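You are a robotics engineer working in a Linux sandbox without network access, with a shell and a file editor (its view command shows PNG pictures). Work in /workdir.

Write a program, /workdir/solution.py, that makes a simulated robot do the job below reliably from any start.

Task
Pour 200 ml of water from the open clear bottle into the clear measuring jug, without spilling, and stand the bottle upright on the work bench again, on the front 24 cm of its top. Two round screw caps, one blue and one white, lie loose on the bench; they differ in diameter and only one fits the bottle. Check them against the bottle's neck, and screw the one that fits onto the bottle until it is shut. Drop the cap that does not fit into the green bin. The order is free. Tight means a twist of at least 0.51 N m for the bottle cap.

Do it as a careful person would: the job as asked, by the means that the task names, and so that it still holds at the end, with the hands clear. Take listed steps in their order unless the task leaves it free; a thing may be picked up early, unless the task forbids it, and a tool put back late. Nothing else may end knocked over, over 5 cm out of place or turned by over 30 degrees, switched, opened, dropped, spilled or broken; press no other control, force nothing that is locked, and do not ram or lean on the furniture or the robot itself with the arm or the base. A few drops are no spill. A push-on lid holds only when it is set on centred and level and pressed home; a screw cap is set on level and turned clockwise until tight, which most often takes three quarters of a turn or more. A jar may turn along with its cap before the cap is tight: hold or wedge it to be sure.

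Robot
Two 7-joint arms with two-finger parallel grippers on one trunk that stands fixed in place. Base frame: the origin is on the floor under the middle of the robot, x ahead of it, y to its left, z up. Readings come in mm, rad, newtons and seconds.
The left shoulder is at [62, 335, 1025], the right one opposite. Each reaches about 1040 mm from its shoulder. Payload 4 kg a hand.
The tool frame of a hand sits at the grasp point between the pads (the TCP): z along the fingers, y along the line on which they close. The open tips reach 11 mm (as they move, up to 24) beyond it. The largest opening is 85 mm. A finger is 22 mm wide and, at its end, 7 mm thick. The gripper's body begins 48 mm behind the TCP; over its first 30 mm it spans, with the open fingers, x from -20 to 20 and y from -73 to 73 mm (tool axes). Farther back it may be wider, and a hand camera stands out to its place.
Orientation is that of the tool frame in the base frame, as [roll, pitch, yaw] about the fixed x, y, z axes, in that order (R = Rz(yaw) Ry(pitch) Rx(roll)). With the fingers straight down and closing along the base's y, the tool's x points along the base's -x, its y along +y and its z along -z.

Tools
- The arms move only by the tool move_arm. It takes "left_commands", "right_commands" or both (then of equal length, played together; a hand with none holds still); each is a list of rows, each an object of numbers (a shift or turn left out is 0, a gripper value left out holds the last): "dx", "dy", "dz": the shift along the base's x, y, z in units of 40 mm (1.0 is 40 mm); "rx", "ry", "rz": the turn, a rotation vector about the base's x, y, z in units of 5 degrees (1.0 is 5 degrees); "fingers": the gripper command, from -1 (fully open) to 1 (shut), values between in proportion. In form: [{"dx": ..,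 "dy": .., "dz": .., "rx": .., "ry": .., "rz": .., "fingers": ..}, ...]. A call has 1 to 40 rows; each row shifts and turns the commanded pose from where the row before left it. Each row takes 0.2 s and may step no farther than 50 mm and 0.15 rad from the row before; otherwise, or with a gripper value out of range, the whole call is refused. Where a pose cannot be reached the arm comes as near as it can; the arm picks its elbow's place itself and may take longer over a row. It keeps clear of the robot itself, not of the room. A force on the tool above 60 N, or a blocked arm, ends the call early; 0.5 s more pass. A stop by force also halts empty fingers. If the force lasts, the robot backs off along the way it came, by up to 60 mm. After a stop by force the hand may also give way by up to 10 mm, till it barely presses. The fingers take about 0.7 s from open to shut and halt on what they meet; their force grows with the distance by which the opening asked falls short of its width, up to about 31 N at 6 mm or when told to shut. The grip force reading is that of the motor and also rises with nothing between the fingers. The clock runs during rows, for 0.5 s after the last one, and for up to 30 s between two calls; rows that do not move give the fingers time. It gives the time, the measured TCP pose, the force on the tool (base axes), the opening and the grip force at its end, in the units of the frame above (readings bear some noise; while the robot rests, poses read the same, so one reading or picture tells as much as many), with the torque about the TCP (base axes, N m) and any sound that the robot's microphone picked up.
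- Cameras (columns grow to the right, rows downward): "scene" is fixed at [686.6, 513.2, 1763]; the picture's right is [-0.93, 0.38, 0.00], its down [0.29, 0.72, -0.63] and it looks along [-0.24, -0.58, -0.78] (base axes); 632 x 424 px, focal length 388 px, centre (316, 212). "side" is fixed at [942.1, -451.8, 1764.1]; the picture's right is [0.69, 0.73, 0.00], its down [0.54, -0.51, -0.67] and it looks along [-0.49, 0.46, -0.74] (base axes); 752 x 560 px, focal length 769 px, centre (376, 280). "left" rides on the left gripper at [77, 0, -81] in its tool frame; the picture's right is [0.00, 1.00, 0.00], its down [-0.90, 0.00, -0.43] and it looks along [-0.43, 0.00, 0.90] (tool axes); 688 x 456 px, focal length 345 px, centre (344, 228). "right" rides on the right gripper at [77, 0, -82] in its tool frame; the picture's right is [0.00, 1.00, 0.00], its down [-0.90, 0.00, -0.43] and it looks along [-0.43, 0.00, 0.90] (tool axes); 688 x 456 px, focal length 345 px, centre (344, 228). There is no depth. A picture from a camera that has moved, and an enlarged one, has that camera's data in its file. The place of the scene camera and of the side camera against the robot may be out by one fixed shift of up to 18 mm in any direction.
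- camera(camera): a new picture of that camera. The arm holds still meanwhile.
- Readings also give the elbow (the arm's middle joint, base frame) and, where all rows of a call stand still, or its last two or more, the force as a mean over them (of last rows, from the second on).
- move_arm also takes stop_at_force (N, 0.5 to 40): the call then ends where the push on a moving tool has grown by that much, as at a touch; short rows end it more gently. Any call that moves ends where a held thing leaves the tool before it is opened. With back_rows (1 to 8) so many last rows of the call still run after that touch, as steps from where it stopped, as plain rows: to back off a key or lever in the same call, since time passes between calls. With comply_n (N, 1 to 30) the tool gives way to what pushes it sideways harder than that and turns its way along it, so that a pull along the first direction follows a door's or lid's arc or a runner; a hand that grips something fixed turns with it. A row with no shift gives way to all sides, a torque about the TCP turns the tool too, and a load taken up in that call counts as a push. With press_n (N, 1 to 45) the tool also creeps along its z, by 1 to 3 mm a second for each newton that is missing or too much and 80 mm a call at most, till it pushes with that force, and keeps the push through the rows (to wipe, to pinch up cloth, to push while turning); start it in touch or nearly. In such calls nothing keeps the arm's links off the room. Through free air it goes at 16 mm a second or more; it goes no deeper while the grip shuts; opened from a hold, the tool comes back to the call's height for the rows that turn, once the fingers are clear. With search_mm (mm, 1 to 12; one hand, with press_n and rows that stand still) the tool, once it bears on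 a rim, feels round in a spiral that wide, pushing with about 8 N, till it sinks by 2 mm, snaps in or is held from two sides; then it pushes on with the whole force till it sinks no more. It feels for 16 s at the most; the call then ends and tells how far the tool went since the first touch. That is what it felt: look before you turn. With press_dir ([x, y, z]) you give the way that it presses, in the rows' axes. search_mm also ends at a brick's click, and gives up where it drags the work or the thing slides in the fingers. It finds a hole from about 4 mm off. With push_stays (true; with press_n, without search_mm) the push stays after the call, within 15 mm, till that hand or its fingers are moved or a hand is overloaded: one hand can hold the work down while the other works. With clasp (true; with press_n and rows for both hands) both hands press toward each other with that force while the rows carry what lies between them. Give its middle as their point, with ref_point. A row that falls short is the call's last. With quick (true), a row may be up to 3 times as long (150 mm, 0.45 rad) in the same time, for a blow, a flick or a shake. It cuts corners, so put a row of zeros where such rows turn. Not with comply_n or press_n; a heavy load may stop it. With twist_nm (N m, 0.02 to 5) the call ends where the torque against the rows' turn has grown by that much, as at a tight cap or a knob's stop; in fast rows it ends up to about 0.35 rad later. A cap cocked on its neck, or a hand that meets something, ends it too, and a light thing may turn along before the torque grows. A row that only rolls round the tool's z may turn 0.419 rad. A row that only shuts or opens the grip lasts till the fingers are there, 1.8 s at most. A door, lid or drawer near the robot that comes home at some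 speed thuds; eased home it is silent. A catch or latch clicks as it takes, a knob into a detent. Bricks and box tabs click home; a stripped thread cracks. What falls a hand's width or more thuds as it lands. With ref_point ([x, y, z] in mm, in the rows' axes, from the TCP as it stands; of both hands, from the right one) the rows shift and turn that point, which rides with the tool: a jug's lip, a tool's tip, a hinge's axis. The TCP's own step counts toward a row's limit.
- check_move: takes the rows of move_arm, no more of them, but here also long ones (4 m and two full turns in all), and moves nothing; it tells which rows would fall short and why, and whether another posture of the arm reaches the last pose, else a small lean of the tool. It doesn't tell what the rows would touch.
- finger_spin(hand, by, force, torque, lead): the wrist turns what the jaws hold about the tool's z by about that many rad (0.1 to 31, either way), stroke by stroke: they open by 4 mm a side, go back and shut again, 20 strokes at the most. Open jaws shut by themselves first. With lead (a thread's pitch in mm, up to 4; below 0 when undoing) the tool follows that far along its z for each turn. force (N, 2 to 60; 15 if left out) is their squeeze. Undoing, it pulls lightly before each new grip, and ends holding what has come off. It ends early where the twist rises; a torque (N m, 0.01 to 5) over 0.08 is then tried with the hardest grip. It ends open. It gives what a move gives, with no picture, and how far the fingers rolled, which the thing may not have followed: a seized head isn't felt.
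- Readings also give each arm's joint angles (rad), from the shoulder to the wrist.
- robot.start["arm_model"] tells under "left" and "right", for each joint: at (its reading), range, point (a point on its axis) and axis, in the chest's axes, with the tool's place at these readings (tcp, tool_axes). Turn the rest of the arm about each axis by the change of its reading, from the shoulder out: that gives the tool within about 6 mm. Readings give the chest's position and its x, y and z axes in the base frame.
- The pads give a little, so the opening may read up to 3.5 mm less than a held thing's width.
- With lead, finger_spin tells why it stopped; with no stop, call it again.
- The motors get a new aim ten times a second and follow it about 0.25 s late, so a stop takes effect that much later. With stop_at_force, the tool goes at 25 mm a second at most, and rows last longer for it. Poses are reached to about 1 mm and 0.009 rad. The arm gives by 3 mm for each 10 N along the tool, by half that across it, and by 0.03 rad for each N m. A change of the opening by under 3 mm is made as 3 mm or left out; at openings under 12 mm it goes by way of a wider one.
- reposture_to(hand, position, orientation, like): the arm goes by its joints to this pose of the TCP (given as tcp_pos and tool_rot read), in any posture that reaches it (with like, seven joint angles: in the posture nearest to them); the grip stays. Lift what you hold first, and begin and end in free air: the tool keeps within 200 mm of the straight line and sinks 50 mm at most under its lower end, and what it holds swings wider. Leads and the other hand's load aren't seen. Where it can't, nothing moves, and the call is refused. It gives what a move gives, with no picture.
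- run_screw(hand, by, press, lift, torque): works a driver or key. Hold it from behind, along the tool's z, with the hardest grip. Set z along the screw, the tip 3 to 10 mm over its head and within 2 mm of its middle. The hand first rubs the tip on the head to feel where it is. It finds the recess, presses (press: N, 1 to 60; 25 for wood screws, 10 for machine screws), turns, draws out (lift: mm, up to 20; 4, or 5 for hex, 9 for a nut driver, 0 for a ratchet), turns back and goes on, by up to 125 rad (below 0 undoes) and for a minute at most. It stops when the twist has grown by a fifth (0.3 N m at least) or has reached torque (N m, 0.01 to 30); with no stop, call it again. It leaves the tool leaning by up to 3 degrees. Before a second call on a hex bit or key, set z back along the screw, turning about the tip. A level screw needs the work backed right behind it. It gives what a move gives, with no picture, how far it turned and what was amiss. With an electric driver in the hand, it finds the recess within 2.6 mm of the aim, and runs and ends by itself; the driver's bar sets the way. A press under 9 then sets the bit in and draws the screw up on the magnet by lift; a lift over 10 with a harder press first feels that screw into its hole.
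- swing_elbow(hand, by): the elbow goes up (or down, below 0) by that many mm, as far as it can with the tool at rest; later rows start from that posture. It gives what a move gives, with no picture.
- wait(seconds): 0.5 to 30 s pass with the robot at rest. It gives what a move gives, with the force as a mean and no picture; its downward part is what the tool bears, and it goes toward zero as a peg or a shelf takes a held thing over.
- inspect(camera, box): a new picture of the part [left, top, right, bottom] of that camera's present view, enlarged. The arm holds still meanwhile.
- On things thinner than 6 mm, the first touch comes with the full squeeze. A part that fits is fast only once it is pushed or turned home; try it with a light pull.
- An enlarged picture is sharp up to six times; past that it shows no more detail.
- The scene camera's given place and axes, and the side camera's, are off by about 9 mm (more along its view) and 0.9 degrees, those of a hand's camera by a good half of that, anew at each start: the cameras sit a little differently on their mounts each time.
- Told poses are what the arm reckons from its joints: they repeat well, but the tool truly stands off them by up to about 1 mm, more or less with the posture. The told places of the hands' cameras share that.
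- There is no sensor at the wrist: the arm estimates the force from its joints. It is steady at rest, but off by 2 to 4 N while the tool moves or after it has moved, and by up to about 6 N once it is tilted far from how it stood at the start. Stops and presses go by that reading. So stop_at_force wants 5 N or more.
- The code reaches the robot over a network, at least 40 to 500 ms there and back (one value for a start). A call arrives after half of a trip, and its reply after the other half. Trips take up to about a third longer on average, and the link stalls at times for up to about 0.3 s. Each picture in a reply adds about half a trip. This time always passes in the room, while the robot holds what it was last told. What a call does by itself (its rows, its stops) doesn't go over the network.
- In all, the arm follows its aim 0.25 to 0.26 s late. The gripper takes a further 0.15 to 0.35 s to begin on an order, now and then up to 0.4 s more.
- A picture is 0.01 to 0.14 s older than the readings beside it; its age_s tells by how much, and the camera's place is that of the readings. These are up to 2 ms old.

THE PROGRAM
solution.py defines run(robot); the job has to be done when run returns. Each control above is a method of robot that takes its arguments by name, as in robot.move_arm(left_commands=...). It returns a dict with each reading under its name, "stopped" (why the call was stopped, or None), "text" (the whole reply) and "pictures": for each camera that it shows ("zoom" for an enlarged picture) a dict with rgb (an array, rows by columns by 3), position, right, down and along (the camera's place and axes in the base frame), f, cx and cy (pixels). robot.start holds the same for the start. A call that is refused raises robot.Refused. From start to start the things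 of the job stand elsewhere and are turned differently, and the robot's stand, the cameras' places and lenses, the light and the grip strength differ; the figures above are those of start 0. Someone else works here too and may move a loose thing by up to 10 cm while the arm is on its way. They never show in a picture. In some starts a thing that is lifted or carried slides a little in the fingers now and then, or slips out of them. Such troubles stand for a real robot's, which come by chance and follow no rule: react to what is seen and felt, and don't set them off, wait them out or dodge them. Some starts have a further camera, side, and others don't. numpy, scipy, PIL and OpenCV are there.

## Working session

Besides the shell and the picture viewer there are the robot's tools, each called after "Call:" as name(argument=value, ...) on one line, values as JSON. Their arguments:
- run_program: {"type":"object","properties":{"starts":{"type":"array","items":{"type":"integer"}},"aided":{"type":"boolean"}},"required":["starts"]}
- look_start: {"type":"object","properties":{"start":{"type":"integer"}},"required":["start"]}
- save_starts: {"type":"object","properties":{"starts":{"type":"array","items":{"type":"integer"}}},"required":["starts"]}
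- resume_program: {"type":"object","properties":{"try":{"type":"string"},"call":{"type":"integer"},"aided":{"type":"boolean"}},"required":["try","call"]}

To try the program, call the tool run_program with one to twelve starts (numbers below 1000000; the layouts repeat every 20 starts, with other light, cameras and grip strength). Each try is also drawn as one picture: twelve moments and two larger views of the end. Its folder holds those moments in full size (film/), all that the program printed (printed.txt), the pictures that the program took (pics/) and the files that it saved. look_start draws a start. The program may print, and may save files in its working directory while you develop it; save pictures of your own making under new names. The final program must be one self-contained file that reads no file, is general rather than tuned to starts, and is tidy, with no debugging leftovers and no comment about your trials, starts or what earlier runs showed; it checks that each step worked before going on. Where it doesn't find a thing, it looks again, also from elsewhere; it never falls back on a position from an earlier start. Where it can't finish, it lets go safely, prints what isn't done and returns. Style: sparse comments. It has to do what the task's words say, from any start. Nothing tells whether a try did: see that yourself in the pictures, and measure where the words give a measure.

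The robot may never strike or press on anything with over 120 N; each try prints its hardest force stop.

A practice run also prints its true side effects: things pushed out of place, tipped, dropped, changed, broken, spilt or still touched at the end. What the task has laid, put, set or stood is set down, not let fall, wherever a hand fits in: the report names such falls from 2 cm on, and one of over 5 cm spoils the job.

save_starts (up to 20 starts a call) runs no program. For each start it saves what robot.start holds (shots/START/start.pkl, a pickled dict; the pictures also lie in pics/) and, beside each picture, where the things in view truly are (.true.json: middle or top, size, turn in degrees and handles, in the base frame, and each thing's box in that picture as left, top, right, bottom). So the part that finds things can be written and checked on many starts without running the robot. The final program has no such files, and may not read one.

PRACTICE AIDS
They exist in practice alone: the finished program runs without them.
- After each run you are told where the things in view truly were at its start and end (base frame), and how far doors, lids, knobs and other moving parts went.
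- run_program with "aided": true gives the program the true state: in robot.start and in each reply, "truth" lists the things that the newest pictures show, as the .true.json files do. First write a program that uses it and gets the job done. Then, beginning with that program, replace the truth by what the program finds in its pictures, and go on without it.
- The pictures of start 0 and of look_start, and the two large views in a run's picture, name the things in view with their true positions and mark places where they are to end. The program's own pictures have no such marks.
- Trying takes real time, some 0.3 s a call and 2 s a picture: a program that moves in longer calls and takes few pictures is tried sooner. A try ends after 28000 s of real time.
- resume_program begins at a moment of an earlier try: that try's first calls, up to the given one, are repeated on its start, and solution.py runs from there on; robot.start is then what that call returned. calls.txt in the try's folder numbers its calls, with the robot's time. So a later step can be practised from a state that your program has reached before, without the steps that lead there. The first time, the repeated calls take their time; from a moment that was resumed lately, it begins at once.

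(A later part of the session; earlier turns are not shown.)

View /workdir/tmp/m1.png

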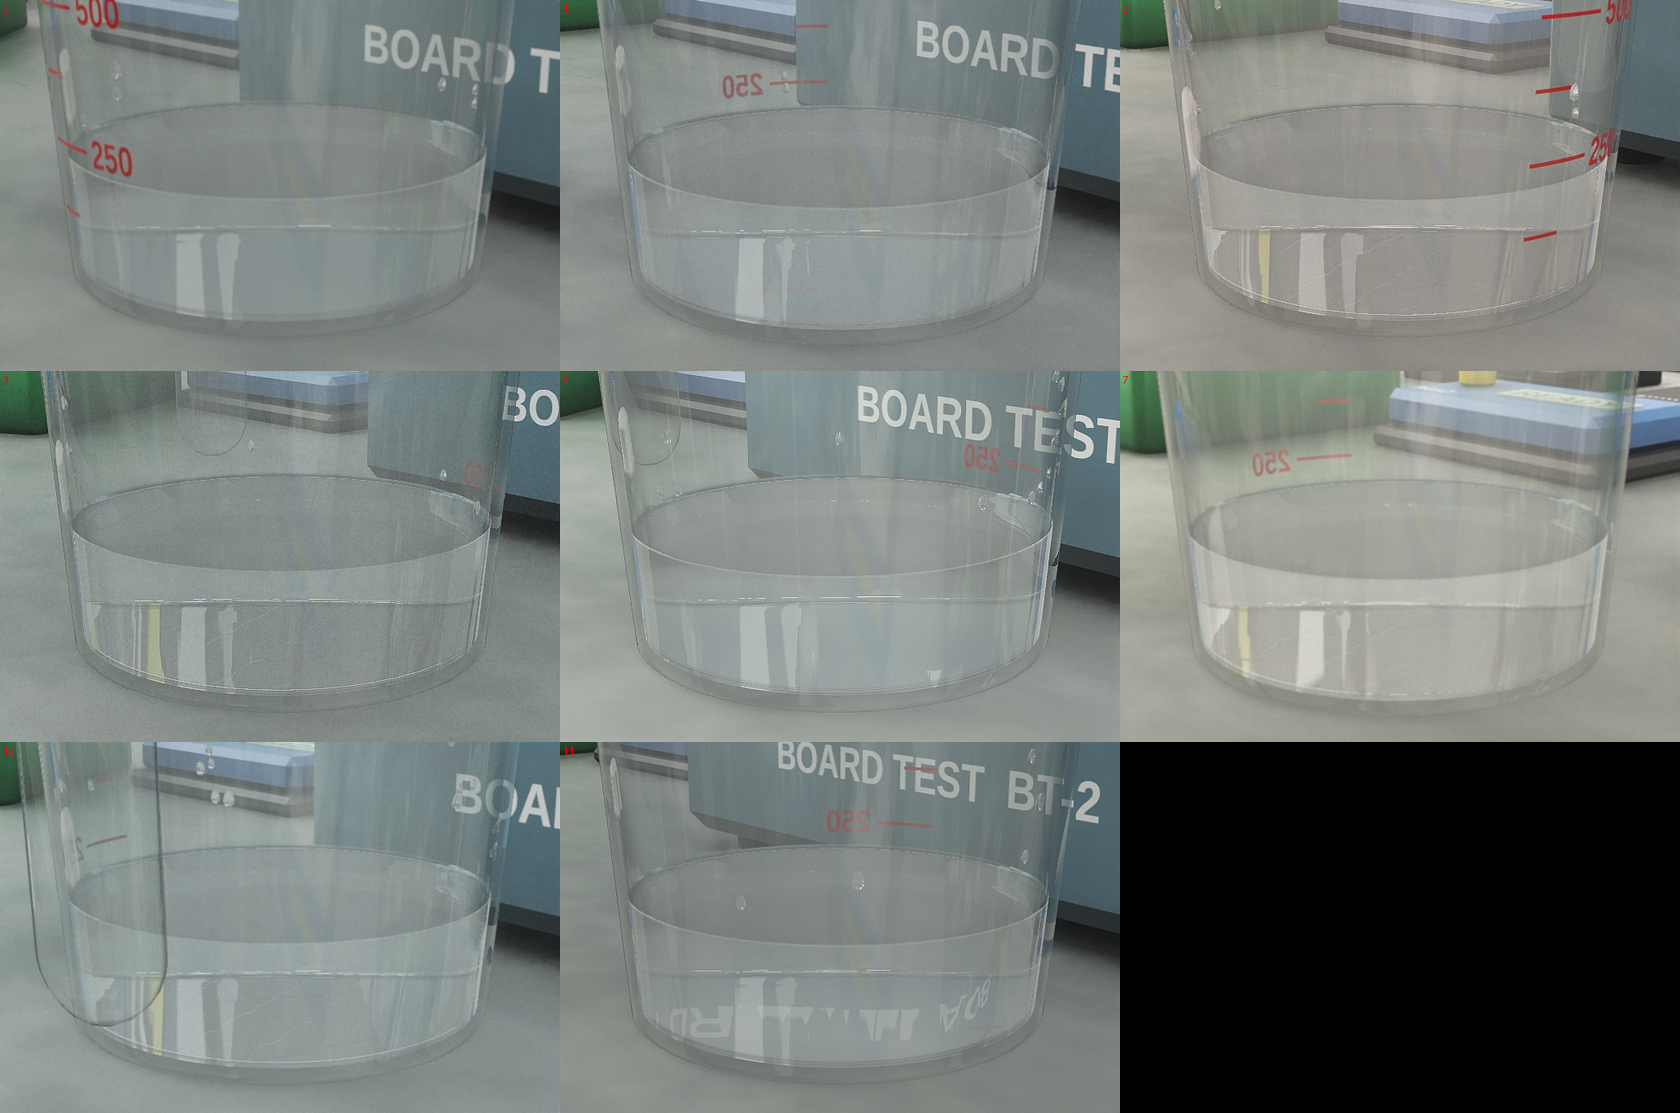

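```bash
cd /workdir && cat mk.sh && wc -l dev/*.py && cat dev/p0_head.py dev/p1_view.py
```

```text
#!/bin/bash
# mk.sh dry|wet [extra]: development build
cd /workdir
{ cat dev/p[0-8]_*.py; [ "$1" = dry ] && echo "DRY = True" || echo "DRY = False"; cat dev/p9_dev.py; [ -n "$2" ] && cat $2; } > solution.py
python3 -c "import solution" && wc -l solution.py
  149 dev/base.py
   82 dev/calib.py
   29 dev/e1.py
   34 dev/e2.py
   86 dev/e3.py
   73 dev/e4.py
   19 dev/e5.py
   43 dev/exp_lib.py
   56 dev/kin.py
  114 dev/p0_head.py
  173 dev/p1_view.py
  290 dev/p2_things.py
  198 dev/p3_arm.py
  432 dev/p4_job.py
   64 dev/p9_dev.py
   17 dev/s1.py
 1859 total
"""Pours 200 ml into the jug, stands the bottle, screws on the cap that fits and bins the other."""
import itertools
from collections import namedtuple
from functools import cached_property

import cv2
import numpy as np
from scipy.ndimage import gaussian_filter1d
from scipy.optimize import least_squares
from scipy.spatial.transform import Rotation as Rot

UP = np.array([0.0, 0.0, 1.0])
FLAT = np.array([1.0, 1.0, 0.0])

WANTED_ML = 200
TIGHT_NM = 0.7
FRONT_STRIP = 240

# Sizes in mm.
BOTTLE_R, BOTTLE_H, NECK_R, SEAT_Z = 36, 198, 18, 188
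COLLAR_R, COLLAR_BAND, COLLAR_Z = 21, 3.6, 180.5
BOTTLE_OUTLINE = (0, 133, 177, BOTTLE_H + 6), (BOTTLE_R, BOTTLE_R, COLLAR_R, COLLAR_R)
JUG_H, JUG_FOOT_R, JUG_RIM_R, JUG_WALL, JUG_FLOOR = 145, 50, 60, 2.2, 4
CAP_H = 16
BIN_HALF, BIN_H = np.array([80, 57.5]), 60


class Trouble(Exception):
    pass


class Missing(Trouble):
    def __init__(self, thing):
        super().__init__(f'the {thing.name} is not seen where it was')
        self.thing, self.foot = thing, thing.foot


def norm(v):
    return np.linalg.norm(v, axis=-1)


def unit(v):
    return v / np.maximum(norm(v), 1e-9)[..., None]


def rotv(v):
    return Rot.from_rotvec(v).as_matrix()


def logv(R):
    return Rot.from_matrix(R).as_rotvec()


def toward(heading):
    a = np.radians(heading)
    return np.stack([np.cos(a), np.sin(a), 0 * a], -1)


def bearing(v):
    return np.degrees(np.arctan2(v[1], v[0]))


def turned(degrees, axis=UP):
    return rotv(np.radians(degrees) * axis)


def aim(heading, dip, roll=0):
    """Tool axes with the fingers toward a heading and dipped below level; at roll 0 the camera is on top."""
    z = toward(heading) * np.cos(np.radians(dip)) - UP * np.sin(np.radians(dip))
    y = toward(heading - 90)
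    return turned(roll, z) @ np.column_stack([np.cross(y, z), y, z])


def circle(r, z, n=48):
    return r * toward(np.arange(n) * 360 / n) + z * UP


def grid(*axes):
    return np.stack(np.meshgrid(*axes, indexing='ij'), -1)


def span(half, step):
    return np.arange(-round(half / step), round(half / step) + 1) * step


def jug_radius(z):
    return JUG_FOOT_R + (JUG_RIM_R - JUG_FOOT_R) * z / JUG_H


class Pose(namedtuple('Pose', 'p R')):
    def __matmul__(self, other):
        return Pose(self.place(other.p), self.R @ other.R)

    @property
    def inverse(self):
        return Pose(-self.p @ self.R, self.R.T)

    def place(self, points):
        return self.p + points @ self.R.T

    def shifted(self, by):
        return Pose(self.p + by, self.R)

    def back(self, mm):
        return self.shifted(-mm * self.R[:, 2])

    def step_to(self, other):
        return other.p - self.p, logv(other.R @ self.R.T)

    def line_to(self, other, mm):
        """Even steps of at most mm that end at the other pose."""
        shift, turn = self.step_to(other)
        count = int(norm(shift) / mm) + 1
        return [Pose(self.p + shift * k / count, rotv(turn * k / count) @ self.R) for k in range(1, count + 1)]


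# ---------------------------------------------------------------- pictures

def sample(image, uv):
    """The image's values at these pixels; zero outside it."""
    flat = uv.reshape(-1, 2).astype(np.float32)
    padded = np.resize(flat, (len(flat) // 1024 + 1, 1024, 2))
    out = cv2.remap(image, padded, None, cv2.INTER_LINEAR)
    return out.reshape(-1, *image.shape[2:])[:len(flat)].reshape(uv.shape[:-1] + image.shape[2:])


def blur(image, sigma):
    return cv2.GaussianBlur(np.float32(image), (0, 0), sigma)


def camera_pose(picture):
    axes = np.column_stack([picture['right'], picture['down'], picture['along']])
    return Pose(np.array(picture['position'], float), Rot.from_matrix(axes).as_matrix())


class View:
    """A picture with its lens and the pose of its camera."""

    def __init__(self, picture, eye):
        self.picture, self.eye = picture, eye
        self.f, self.centre = picture['f'], np.array([picture['cx'], picture['cy']]) - 0.5
        self.size = np.array(picture['rgb'].shape[1::-1])

    @property
    def rgb(self):
        return np.float32(self.picture['rgb'])

    def within(self, frame):
        return View(self.picture, frame.inverse @ self.eye)

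    def project(self, P):
        q = (P - self.eye.p) @ self.eye.R
        return self.centre + self.f * q[..., :2] / np.maximum(q[..., 2:], 1e-3)

    def shows(self, P):
        uv = self.project(P)
        return ((uv > 1) & (uv < self.size - 2)).all(-1)

    def shows_lit(self, P):
        """Whether the points are in the picture and not behind anything as dark as the fingers."""
        return sample(self.rgb, self.project(P)).max(-1) > 85

    def box_round(self, P):
        uv = self.project(P)
        return np.r_[np.maximum(uv.min(0) - 6, 0), np.minimum(uv.max(0) + 6, self.size)]

    @cached_property
    def grain(self):
        """Direction of the edge at each pixel, as a doubled angle; faint edges count almost like strong ones."""
        smooth = blur(np.log(self.rgb + 12), 0.9)
        gy, gx = np.gradient(smooth, axis=(0, 1))
        power = (gx * gx + gy * gy).sum(2)
        field = np.dstack([(gx * gx - gy * gy).sum(2), (2 * gx * gy).sum(2)])
        return blur(field / (power + max(4 * np.percentile(power, 30), 6e-5))[..., None], 1.0)

    def tint(self, channel, others):
        rgb = self.rgb
        own, rest, light = rgb[..., channel], rgb[..., others].max(2), rgb.sum(2)
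        tint = blur((own - rest) / (own + rest + 20), 0.7)
        return tint - np.median(tint[light >= np.percentile(light, 60)])

    @cached_property
    def blue(self):
        return np.clip(self.tint(2, [0]) / 0.15, 0, 1)

    @cached_property
    def green(self):
        return np.clip(self.tint(1, [0, 2]) / 0.06 - 0.7, 0, 1)

    @cached_property
    def white(self):
        return np.log(self.rgb.min(2) + 12) / 0.16

    def along(self, curve):
        """How well edges run along a curve [..., point, 3], at each of its points, from -1 to 1."""
        uv = self.project(curve)
        tx, ty = np.moveaxis(unit(np.gradient(uv, axis=-2)), -1, 0)
        field = sample(self.grain, uv)
        return field[..., 0] * (ty * ty - tx * tx) - field[..., 1] * 2 * tx * ty

    def edges_near(self, image, P, across, reach):
        """Steepest rise of the image within reach (px) of each point: its pixel, the way across, its slope."""
        uv = self.project(P)
        t = unit(self.project(P + 0.1 * across[0]) - uv)
        n = t[:, ::-1] * [1, -1]
        n *= np.sign(((self.project(P + 0.1 * across[1]) - uv) * n).sum(1))[:, None]
        steps = span(reach, 0.1)
        q = uv[:, None] + n[:, None] * steps[:, None]
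        rise = sample(image, q + 0.8 * n[:, None]) - sample(image, q - 0.8 * n[:, None])
        rise = rise if rise.ndim == 2 else norm(rise)
        top = np.maximum(rise - 0.8 * rise.max(1, keepdims=True), 1e-9)
        return uv + n * (top @ steps / top.sum(1))[:, None], n, rise.max(1) * self.shows(P)


def pad_edges():
    """Points on the edges of the open finger pads (tool axes), with the way along and toward the bright side."""
    lines = [((-11, 42.6, -18), (-11, 42.6, 6), (-1, 0, 0)), ((-7, 42.6, 11), (7, 42.6, 11), (0, 0, 1)),
             ((11, 45, 7.47), (11, 48, 7.47), (0, 0, 1)), ((11, 44, -24), (11, 44, 5), (0, 1, 0)),
             ((11, 45, -26.44), (11, 48, -26.44), (0, 0, 1)), ((11, 49.07, -24), (11, 49.07, -8), (0, -1, 0))]
    rows = [(P, unit(b - a), bright) for a, b, bright in np.array(lines)
            for P in np.linspace(a, b, max(5, int(norm(b - a) / 1.5)))]
    return np.moveaxis(np.concatenate([rows, np.multiply(rows, [1, -1, 1])]), 1, 0)


def mount_error(views, mount):
    """How a hand camera sits off its told mount, from the open finger pads that all its pictures show."""
    view = View(dict(views[0].picture, rgb=np.mean([v.rgb for v in views], 0)), mount)
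    grey = view.rgb.mean(2)
    P, *across = pad_edges()
    n = view.edges_near(grey, P, across, 1)[1]
    shifts = grid(span(12, 0.8), span(12, 0.8), span(18, 1.2)).reshape(-1, 3)
    uv = view.project(P - (shifts @ mount.R.T)[:, None])
    rise = sample(blur(grey, 1.5), uv + 1.5 * n) - sample(blur(grey, 1.5), uv - 1.5 * n)
    x = np.r_[shifts[np.clip(rise, -15, 15).sum(1).argmax()], 0, 0, 0, 0]

    def moved(x):
        view.eye = mount @ Pose(x[:3], rotv(x[3:6]))
        return view

    def misses(x):
        off = ((moved(x).project(P) - seen) * n).sum(1) + x[6] * np.clip(slope / 30, 0, 1)
        return np.r_[off * np.clip(slope / 8, 0, 1), x[3:6] / 0.03, x[6]]

    for reach in (4, 2.5, 2, 2):
        seen, n, slope = moved(x).edges_near(blur(grey, 0.7), P, across, reach)
        x = least_squares(misses, x, loss='cauchy', f_scale=0.25, x_scale=[1] * 3 + [0.01] * 3 + [1]).x
    if np.median(abs(misses(x))) > 0.5:
        raise Trouble('a hand camera does not show the fingers where they should be')
    return Pose(x[:3], rotv(x[3:6]))


def outline_score(views, curves):
    return sum(v.along(curves).mean(-1) for v in views)


def climb(score, start, steps, rounds=3):
    """Refines a guess on ever finer grids; returns it with its score."""
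    best = np.array(start, float)
    for k in range(rounds):
        tries = best + grid(*[span(3, 1) * s / 2.5 ** k if s else [0] for s in steps]).reshape(-1, len(best))
        scores = score(tries)
        best = tries[scores.argmax()]
    return best, scores.max()


def area(centre, half, step):
    half = np.broadcast_to(half, 2)
    return centre + grid(span(half[0], step), span(half[1], step), [0]).reshape(-1, 3)


def fit_disc(views, top, r, free):
    """Fits a circle [x, y, z, r, tilt about x, about y] to the edges near it; free lists what may change."""
    x = np.r_[top, r, 0, 0]
    out = circle(1, 0, 72)

    def misses(values):
        x[free] = values
        rim = Pose(x[:3], rotv([*x[4:], 0])).place(x[3] * out)
        return np.concatenate([((v.project(rim) - uv) * n).sum(1) * np.clip(slope / 12, 0, 1)
                               for v, (uv, n, slope) in zip(views, seen)])

    for reach in (2.5, 1.2, 0.8):
        rim = Pose(x[:3], rotv([*x[4:], 0])).place(x[3] * out)
        seen = [v.edges_near(blur(v.rgb, 0.7), rim, (np.cross(UP, out), out),
                             max(reach * v.f / norm(v.eye.p - x[:3]), 1.5)) for v in views]
        x[free] = least_squares(misses, x[free], loss='cauchy', f_scale=0.4, x_scale='jac').x
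    return Pose(x[:3], rotv([*x[4:], 0])), x[3]
```

```bash
cd /workdir && cat dev/p2_things.py
```

```text
# ---------------------------------------------------------------- the things on the bench

class Thing:
    """Something that stands on the bench with its foot there.

    MARKS are the points that a picture taken from over EYE_HEIGHT must show, LEAST is the lowest score
    of a picture that does, and POSTS make up the body: (offset along the yaw, heights, radii).
    """

    EYE_HEIGHT = 0
    foot, yaw = None, 0.0

    def __init__(self, name):
        self.name = name

    def gap(self, P):
        gaps = []
        for offset, heights, radii in self.POSTS:
            q = P - self.foot - offset * toward(self.yaw)
            gaps.append(corner_gap(norm(q[..., :2]) - np.interp(q[..., 2], heights, radii), q[..., 2] - heights[-1]))
        return np.min(gaps, 0)

    def marks(self):
        return Pose(self.foot, turned(self.yaw)).place(self.MARKS)

    def refine(self, views, foot):
        return climb(lambda feet: self.score(views, feet), foot, (1.5, 1.5, 0))

    def search(self, views, places):
        """Moves the thing to the place where the views show it best, if they show it at all."""
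        scores = np.concatenate([self.score(views, part) for part in np.array_split(places, len(places) // 3000 + 1)])
        foot, score = self.refine(views, places[scores.argmax()])
        if score < self.LEAST * max(sum(v.shows(foot + self.MARKS).mean() for v in views), 2):
            return False
        self.foot = foot
        return True


def corner_gap(a, b):
    return np.hypot(np.maximum(a, 0), np.maximum(b, 0)) + np.minimum(np.maximum(a, b), 0)


class Bottle(Thing):
    """It is told by the thin blue collar under its neck, or by the cap once that is on."""

    POSTS = [(0, *BOTTLE_OUTLINE)]
    MARKS = circle(COLLAR_R - COLLAR_BAND / 2, COLLAR_Z, 24)
    SKIN = np.concatenate([circle(np.interp(z, *BOTTLE_OUTLINE), z, 16) for z in np.linspace(0, BOTTLE_H, 16)])
    LEAST, EYE_HEIGHT = 0.17, COLLAR_Z + 10
    width, cap = 2 * BOTTLE_R, None

    def score(self, views, feet):
        if self.cap:
            return self.cap.score(views, feet + SEAT_Z * UP)
        return self.collar_score(views, feet[:, None] + self.MARKS)

    def collar_radius(self, views):
        radii = np.arange(14, 28, 0.1)
        rings = self.foot + np.array([circle(r - COLLAR_BAND / 2, COLLAR_Z, 24) for r in radii])
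        return radii[gaussian_filter1d(self.collar_score(views, rings), 6).argmax()]

    @staticmethod
    def collar_score(views, ring):
        total = 0
        for v in views:
            uv = v.project(ring)
            across = unit(np.gradient(uv, axis=-2))[..., ::-1] * [1, -1] * (v.f / norm(ring - v.eye.p))[..., None]
            blue = [sample(v.blue, uv + across * mm) for mm in (-5.5, -0.7, 0.7, 5.5)]
            total = total + np.maximum((blue[1] + blue[2]) / 2 - np.maximum(blue[0], blue[3]), -0.2).mean(-1)
        return total


class Jug(Thing):
    """Its yaw points to the handle."""

    POSTS = [(0, (0, JUG_H), (JUG_FOOT_R, JUG_RIM_R)), (-54, (110, JUG_H), (5, 19)),
             (70, (0, 140), (15, 15)), (90, (0, 140), (15, 15))]
    MARKS = np.concatenate([circle(JUG_RIM_R, JUG_H, 16), circle(JUG_FOOT_R, 0, 16)])
    LEAST = 0.28

    def score(self, views, feet):
        rim = outline_score(views, feet[:, None] + circle(JUG_RIM_R - 1, JUG_H, 32))
        floor = outline_score(views, feet[:, None] + circle(jug_radius(JUG_FLOOR) - JUG_WALL, JUG_FLOOR, 32))
        heights = np.linspace(10, JUG_H - 10, 8)[:, None]
        flanks = 0
        for v, sign in itertools.product(views, (1, -1)):
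            to_eye = (v.eye.p - feet) * FLAT
            cos = (jug_radius(v.eye.p[2] - feet[:, 2]) / norm(to_eye))[:, None]
            out = unit(to_eye) * cos + sign * np.cross(UP, unit(to_eye)) * np.sqrt(np.maximum(1 - cos ** 2, 0))
            line = feet[:, None] + out[:, None] * jug_radius(heights) + heights * UP
            flanks = flanks + v.along(line).mean(-1) * (cos[:, 0] < 0.9)
        return (rim + floor + flanks / 2) / 3

    def search(self, views, places):
        if not super().search(views, places):
            return False
        handle_and_spout = [((64, 10, 133), (86, 10, 133)), ((95, 10, 45), (95, 10, 120)),
                            ((-54, 24, JUG_H), (-68, 7, JUG_H))]
        lines = np.array([np.linspace(*ends, 8) * [1, side, 1] for ends in handle_and_spout for side in (1, -1)])
        self.yaw = max(range(0, 360, 2), key=lambda yaw: outline_score(views, self.foot + lines @ turned(yaw).T).sum())
        return True


class Cap(Thing):
    POSTS = [(0, (0, CAP_H), (25, 25))]
    MARKS = circle(24, CAP_H, 16)
    SKIN = circle(24, 0, 16)
    LEAST = 0.35

    def __init__(self, colour):
        super().__init__(colour + ' cap')
        self.colour, self.radii, self.width = colour, (20.5, 23.5), None

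    def score(self, views, feet):
        top = feet[:, None] + CAP_H * UP
        total = 0
        for v in views:
            inside, outside = (np.sort(sample(getattr(v, self.colour), v.project(top + circle(r, 0, 12))))
                               for r in (14, 34))
            rim = np.max([v.along(top + circle(r, 0, 24)).mean(-1) for r in self.radii], 0)
            total = total + rim * np.clip(2 * (inside[:, 2] - outside[:, 6]), 0, 1)
        return total

    def measure(self, views):
        """Measures the cap's width and returns the height of what it lies on."""
        top, r = fit_disc(views, self.foot + CAP_H * UP, 22, [0, 1, 2, 3])
        self.radii, self.width = (r,), 2 * r + 0.6
        return top.p[2] - CAP_H

    def slide(self, view):
        """How far the held cap has slid between the pads, from a view in the cap's own frame."""
        near = (self.radii[0] - 0.3) * toward(span(48, 4))
        arcs = np.array([near, CAP_H * UP + near, CAP_H * UP - near])

        def score(feet):
            return view.along(feet[:, None, None] + arcs).mean((1, 2))

        slides = grid(span(10, 0.4), [0], span(12, 0.4)).reshape(-1, 3)
        return climb(score, slides[score(slides).argmax()], (0.3, 0, 0.3))[0]


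class Bin(Thing):
    CORNERS = np.array([[1, 1, 1], [-1, 1, 1], [-1, -1, 1], [1, -1, 1]]) * np.r_[BIN_HALF - 1, BIN_H]
    RIM = np.linspace(CORNERS, np.roll(CORNERS, 1, 0), 12, axis=1)[:, 1:-1]
    MARKS = RIM.reshape(-1, 3) * [0.9, 0.88, 1]
    LEAST = 0.21

    def from_wall(self, P):
        """Level distance from the wall; below zero inside."""
        q = abs(((P - self.foot) @ turned(self.yaw))[..., :2]) - (BIN_HALF - 2)
        return corner_gap(q[..., 0], q[..., 1])

    def gap(self, P):
        return corner_gap(abs(self.from_wall(P)) - 2, P[..., 2] - self.foot[2] - BIN_H)

    def score(self, views, feet):
        rim, inside = self.RIM @ turned(self.yaw).T, self.MARKS @ turned(self.yaw).T
        total = 0
        for v in views:
            sides = v.along(feet[:, None, None] + rim).mean(2)
            green = sample(v.green, v.project(feet[:, None] + inside)).mean(1)
            total = total + np.minimum(sides[:, ::2].mean(1), sides[:, 1::2].mean(1)) * green
        return total

    def search(self, views, places):
        tops = places + BIN_H * UP
        showing = sum(v.shows_lit(tops) for v in views)
        green = sum(sample(v.green, v.project(tops)) for v in views) > 0.7 * np.maximum(showing, 1)
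        rows = len(np.unique(places[:, 0]))
        count, labels = cv2.connectedComponents(np.uint8(green).reshape(rows, -1))
        if count < 2:
            return False
        patch = places[labels.ravel() == np.bincount(labels.ravel())[1:].argmax() + 1]
        centre, size, angle = cv2.minAreaRect(np.float32(patch[:, :2]))
        before, tries = self.yaw, []
        for self.yaw in angle + 90 * (size[0] < size[1]) + span(8, 2):
            foot, score = self.refine(views, np.r_[centre, patch[0, 2]])
            tries.append((score, self.yaw, tuple(foot)))
        score, yaw, foot = max(tries)
        if score < self.LEAST * 2:
            self.yaw = before
            return False
        self.foot, self.yaw = np.array(foot), yaw
        return True


class Bench:
    """The bench and what is known of the things on it."""

    def __init__(self, middle):
        self.middle, self.edge = middle, None
        self.bottle, self.jug, self.bin = Bottle('bottle'), Jug('jug'), Bin('green bin')
        self.caps = [Cap('blue'), Cap('white')]
        self.things = [self.bottle, self.jug, self.bin, *self.caps]
        self.trusted = []

    @property
    def z(self):
        return self.middle[2]

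    @property
    def standing(self):
        return [thing for thing in self.things if thing.foot is not None]

    @property
    def ceiling(self):
        """Height over which nothing stands."""
        return self.z + (JUG_H if self.bottle.foot is None else BOTTLE_H + 6) + 18

    def places(self):
        return area(self.middle, (280, 690), 3)

    def measure(self, views):
        self.middle[2] = np.mean([cap.measure(views) for cap in self.caps])
        for thing in self.things:
            thing.foot = thing.refine(views, np.r_[thing.foot[:2], self.z])[0]
        xs = np.arange(200, min(thing.foot[0] for thing in self.things))
        self.edge = xs[outline_score(views, grid(xs, span(300, 10), [self.z])[:, :, 0]).argmax()]

    def gap(self, P, skip=None):
        """Least distance of the points from the things, and from the equipment behind the front strip."""
        behind, up = P[:, 0] - self.edge, P[:, 2] - self.z
        low_gear = corner_gap(FRONT_STRIP + 25 - behind, up - np.where(self.bin.from_wall(P) < 90, BIN_H, 100))
        gaps = [low_gear[self.bin.from_wall(P) > 0], corner_gap(440 - behind, 200 - up)]
        return np.concatenate(gaps + [thing.gap(P) for thing in self.standing if thing is not skip]).min()

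    def share_shown(self, view, thing):
        if view.eye.p[2] < self.z + thing.EYE_HEIGHT:
            return 0
        marks = thing.marks()
        rays = np.linspace(marks, view.eye.p, 40)[1:]
        hidden = [(other.gap(rays) < 2).any(0) for other in self.standing if other not in (thing, self.jug)]
        return (view.shows_lit(marks) & ~np.any(hidden, 0)).mean()

    def missed(self, view, things):
        """The first of the things, or a later one near it, that the view should show in its place and does not."""
        for thing in things:
            if thing.foot is None or thing in self.trusted or norm(thing.foot - things[0].foot) > 300:
                continue
            share = self.share_shown(view, thing)
            if share > (0.55 if thing is things[0] else 0.8) and thing.refine([view], thing.foot)[1] < thing.LEAST * share:
                return thing
        return None


def millilitres(level):
    r0, r1 = jug_radius(JUG_FLOOR) - JUG_WALL, jug_radius(level) - JUG_WALL
    return np.pi / 3000 * (level - JUG_FLOOR) * (r0 * r0 + r0 * r1 + r1 * r1)


class Gauge:
    """Reads the water in the jug from close-ups, against one taken from the same place while it was empty."""

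    LEVELS = np.arange(JUG_FLOOR - 8, 56, 0.2)

    def __init__(self, empty, foot):
        self.empty = empty
        to_eye = empty.eye.p - foot
        self.facing = bearing(to_eye)
        near = toward(self.facing + span(75, 3))
        sides = toward(self.facing + np.array([[1], [-1]]) * np.degrees(np.arccos(55 / norm(to_eye[:2]))))
        heights = np.linspace(8, 45, 20)[:, None]
        curves = [(circle(jug_radius(JUG_FLOOR) - JUG_WALL, JUG_FLOOR, 96), 2), (near * (JUG_FOOT_R - 0.5) + 0.4 * UP, 1)]
        curves += [(out * (jug_radius(heights) + dr) + heights * UP, 0.3) for out in sides for dr in (0.3, -JUG_WALL)]

        def score(feet):
            return sum(empty.along(feet[:, None] + curve).mean(-1) * weight for curve, weight in curves) / 4.2

        places = np.concatenate([area(foot + dz * UP, 7, 0.4) for dz in (-1.5, 0, 1.5)])
        self.foot, self.fit = climb(score, places[score(places).argmax()], (0.6, 0.6, 0.3))

    def wall(self, angles):
        radii = jug_radius(self.LEVELS) - JUG_WALL
        return self.foot + toward(self.facing + angles) * radii[:, None, None] + self.LEVELS[:, None, None] * UP

    def read(self, view):
        """Millilitres up to the level where a new edge runs round the wall and the changed part of it ends."""
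        change = blur(np.log(view.rgb + 12) - np.log(self.empty.rgb + 12), 1.3)
        change = abs(change - np.median(change, (0, 1))).max(2)
        change = np.clip(change / max(3 * np.percentile(change, 35), 0.02) - 0.6, 0, 1)
        changed = sample(change, view.project(self.wall(180 + span(60, 1)))).mean(1)
        ring = self.wall(span(180, 2))
        edge = (view.along(ring) - 0.7 * np.maximum(self.empty.along(ring), 0)).mean(1)
        score = gaussian_filter1d(edge, 4) - 7 * gaussian_filter1d(changed, 6, order=1)
        if score.max() < 0.05:
            return 0.0
        top = np.maximum(score - 0.7 * score.max(), 0) * (abs(self.LEVELS - self.LEVELS[score.argmax()]) < 4)
        return max(millilitres(top @ self.LEVELS / top.sum()), 0.0)
```

```bash
cd /workdir && cat dev/p3_arm.py
```

```text
# ---------------------------------------------------------------- the arms

def block(*limits):
    """Points on the faces of a box."""
    P = grid(*[np.linspace(lo, hi, int((hi - lo) / 16) + 2) for lo, hi in limits]).reshape(-1, 3)
    return P[(np.isclose(P, P.min(0)) | np.isclose(P, P.max(0))).any(1)]


HAND = np.concatenate([
    block((-11, 11), (43, 55), (-28, 11)), block((-11, 11), (-55, -43), (-28, 11)), block((-11, 11), (-36, 36), (22, 23)),
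    block((-19, 19), (-74, 74), (-92, -28)), block((-55, -30), (-20, 20), (-118, -82)),
    block((62, 96), (-22, 22), (-113, -83)), block((33, 77), (-45, 45), (-165, -143)),
    *[circle(38 if z > -240 else 50, z, 12) for z in range(-100, -370, -20)]])

# Poses above the bench with joint angles for them, given for the left arm; the right one mirrors it.
STATIONS = {'down': ((410, 400, 1200), (0, 90, -60), (0.1, 0.16, -0.05, 1.2, 0.0, 1.8, 0.95)),
            'level': ((470, 350, 1200), (-75, 10, 0), (-0.45, 0.3, 0.09, 1.85, 1.85, -1.75, -0.9))}


class Arm:
    def __init__(self, robot, side, readings):
        self.robot, self.side, self.readings = robot, side, readings
        self.mirror = 1 if side == 'left' else -1
        model = readings['arm_model'][side]
        shoulder, elbow, wrist = np.array(model['point'])[[1, 3, 5]]
        self.shoulder = readings['chest position'] + shoulder @ np.array(readings['chest axes'])
        self.upper, self.fore, self.hand = norm(np.array([elbow - shoulder, wrist - elbow, model['tcp'] - wrist]))
        self.mount, self.calibrated = self.pose.inverse @ camera_pose(readings['pictures'][side]), False
        self.posture, self.way_out = 'down', []
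        self.load = self.load_pose = None

    def call(self, tool, **arguments):
        try:
            reply = getattr(self.robot, tool)(**arguments)
        except self.robot.Refused as refusal:
            raise Trouble(f'{tool} was refused: {refusal}')
        self.readings.update(reply)
        return reply

    def reading(self, name):
        return np.array(self.readings[f'{self.side}_{name}'])

    @property
    def pose(self):
        return Pose(self.reading('tcp_pos'), Rot.from_euler('xyz', self.reading('tool_rot')).as_matrix())

    @property
    def heading(self):
        return bearing(self.pose.R[:, 1]) + 90

    @property
    def body(self):
        return HAND if self.load is None else np.concatenate([HAND, self.load_pose.place(self.load.SKIN)])

    @property
    def carried(self):
        """The pose of the load's foot."""
        return self.pose @ self.load_pose

    def holding(self, pose):
        """The tool's pose that gives the load this pose."""
        return pose @ self.load_pose.inverse

    def look(self, box=None, settle=True):
        if settle:
            self.call('wait', seconds=0.5)
        if box is None:
            picture = self.call('camera', camera=self.side)['pictures'][self.side]
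        else:
            picture = self.call('inspect', camera=self.side, box=[round(v) for v in box.tolist()])['pictures']['zoom']
        return View(picture, self.pose @ self.mount)

    def calibrate(self, views):
        error = mount_error(views, self.mount)
        self.mount, self.calibrated = self.mount @ error, True
        for view in views:
            view.eye = view.eye @ error

    def strain(self, pose):
        """1 if the pose is too far out for the arm, -1 if it is too near, else 0."""
        wrist = pose.back(self.hand).p - self.shoulder
        d, out = norm(wrist), unit(wrist)
        if not 290 < d < self.upper + self.fore - 25:
            return 1 if d > 290 else -1
        along = (d ** 2 + self.upper ** 2 - self.fore ** 2) / (2 * d)
        elbow = out * along + unit(UP - out * out[2]) * np.sqrt(self.upper ** 2 - along ** 2)
        return int(unit(wrist - elbow) @ pose.R[:, 2] < np.cos(1.96))

    def lifted(self, pose, height):
        """The pose raised until hand and load are over the height, and shifted into reach."""
        pose = pose.shifted(UP * max(0, height - pose.place(self.body)[:, 2].min()))
        inward = unit((self.shoulder - pose.back(self.hand).p) * FLAT)
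        for _ in range(25):
            pose = pose.shifted(8 * inward * self.strain(pose))
        return pose

    def vantage(self, target, heading):
        """A pose from which the camera looks down on the target, if possible from that side of it."""
        eye = target + 380 * UP + 130 * toward(heading)
        for _ in range(40):
            along = unit(target + 40 * UP - eye)
            right = unit(np.cross(along, toward(heading)))
            pose = Pose(eye, np.column_stack([right, np.cross(along, right), along])) @ self.mount.inverse
            eye = eye + 10 * unit((self.shoulder - eye) * FLAT) * self.strain(pose)
        return pose

    def rows(self, path, mm, rad):
        rows = []
        for start, end in zip([self.pose, *path], path):
            shift, turn = start.step_to(end)
            count = int(max(norm(shift) / mm, norm(turn) / rad)) + 1
            step = np.r_[shift / 40, np.degrees(turn) / 5] / count
            rows += [dict(zip(('dx', 'dy', 'dz', 'rx', 'ry', 'rz'), step.tolist()))] * count
        return rows

    def reaches(self, path):
        reply = self.call('check_move', **{self.side + '_commands': self.rows(path, 1000, 1.5)})
        return 'every row is in reach' in reply['text']

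    def route(self, way):
        """A path to the first of these poses from which the others are in reach; the tool may spin the long way."""
        end, (shift, turn) = way[0], self.pose.step_to(way[0])
        spin = -2 * np.pi * np.sign(turn @ self.pose.R[:, 2]) * UP
        paths = [[end]]
        if self.posture == 'down':
            paths.append([Pose(self.pose.p + shift * k, rotv(turn * k) @ self.pose.R @ rotv(spin * k))
                          for k in (0.25, 0.5, 0.75, 1)])
        return next((path for path in paths if self.reaches(path + way[1:])), None)

    def push(self, rows, **options):
        for first in range(0, len(rows), 40):
            reply = self.call('move_arm', **{self.side + '_commands': rows[first:first + 40]}, **options)
            if reply['stopped']:
                break
        return reply

    def follow(self, path, mm=45, rad=0.14, exact=True, **options):
        if isinstance(self.load, Bottle):
            mm, rad = min(mm, 25), min(rad, 0.08)
        stopped = self.push(self.rows(path, mm, rad), **options)['stopped']
        if self.load and not self.grips(self.load):
            lost, self.load = self.load, None
            raise Trouble(f'the {lost.name} has slipped out of the hand')
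        shift, turn = self.pose.step_to(path[-1])
        if stopped or exact and (norm(shift) > 8 or norm(turn) > 0.06):
            raise Trouble(f'the {self.side} hand did not get there: {stopped or "out of reach"}')

    def enter(self, pose):
        """A slow step down among the things, to be retraced by leave."""
        self.way_out.append(self.pose)
        self.follow([pose], mm=20, stop_at_force=14)

    def leave(self, height):
        """Retraces the way in and rises until hand and load are over the height."""
        path = self.way_out[::-1] or [self.pose]
        self.way_out = []
        self.follow(path + [self.lifted(path[-1], height)], mm=30)

    def touch_down(self, depth):
        """Lowers the hand by up to depth; tells whether something stopped it."""
        return bool(self.push(self.rows([self.pose.shifted(-depth * UP)], 3, 1), stop_at_force=8)['stopped'])

    def fingers(self, command):
        self.push([{'fingers': command}])

    def grips(self, thing):
        return abs(self.reading('grip_width') + 1 - thing.width) < 4.5

    def grip(self, thing):
        self.fingers(1)
        if not self.grips(thing):
            raise Trouble(f'the fingers did not close on the {thing.name}')

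    def take(self, thing):
        self.grip(thing)
        self.load, self.load_pose = thing, self.pose.inverse @ Pose(thing.foot, turned(self.heading))
        thing.foot = None

    def adopt(self, posture):
        if posture != self.posture:
            self.park(posture)

    def park(self, posture=None):
        posture = posture or self.posture
        (x, y, z), (heading, dip, roll), joints = STATIONS[posture]
        pose = Pose(np.array([x, y * self.mirror, z], float), aim(heading * self.mirror, dip, roll * self.mirror))
        if posture != self.posture:
            self.park()
        path = self.route([pose]) if posture == self.posture else None
        if path is None:
            if isinstance(self.load, Bottle):
                raise Trouble('the bottle cannot be carried back upright')
            self.call('reposture_to', hand=self.side, position=pose.p.tolist(), like=list(joints),
                      orientation=Rot.from_matrix(pose.R).as_euler('xyz').tolist())
            self.posture = posture
        self.follow(path or [pose])
```

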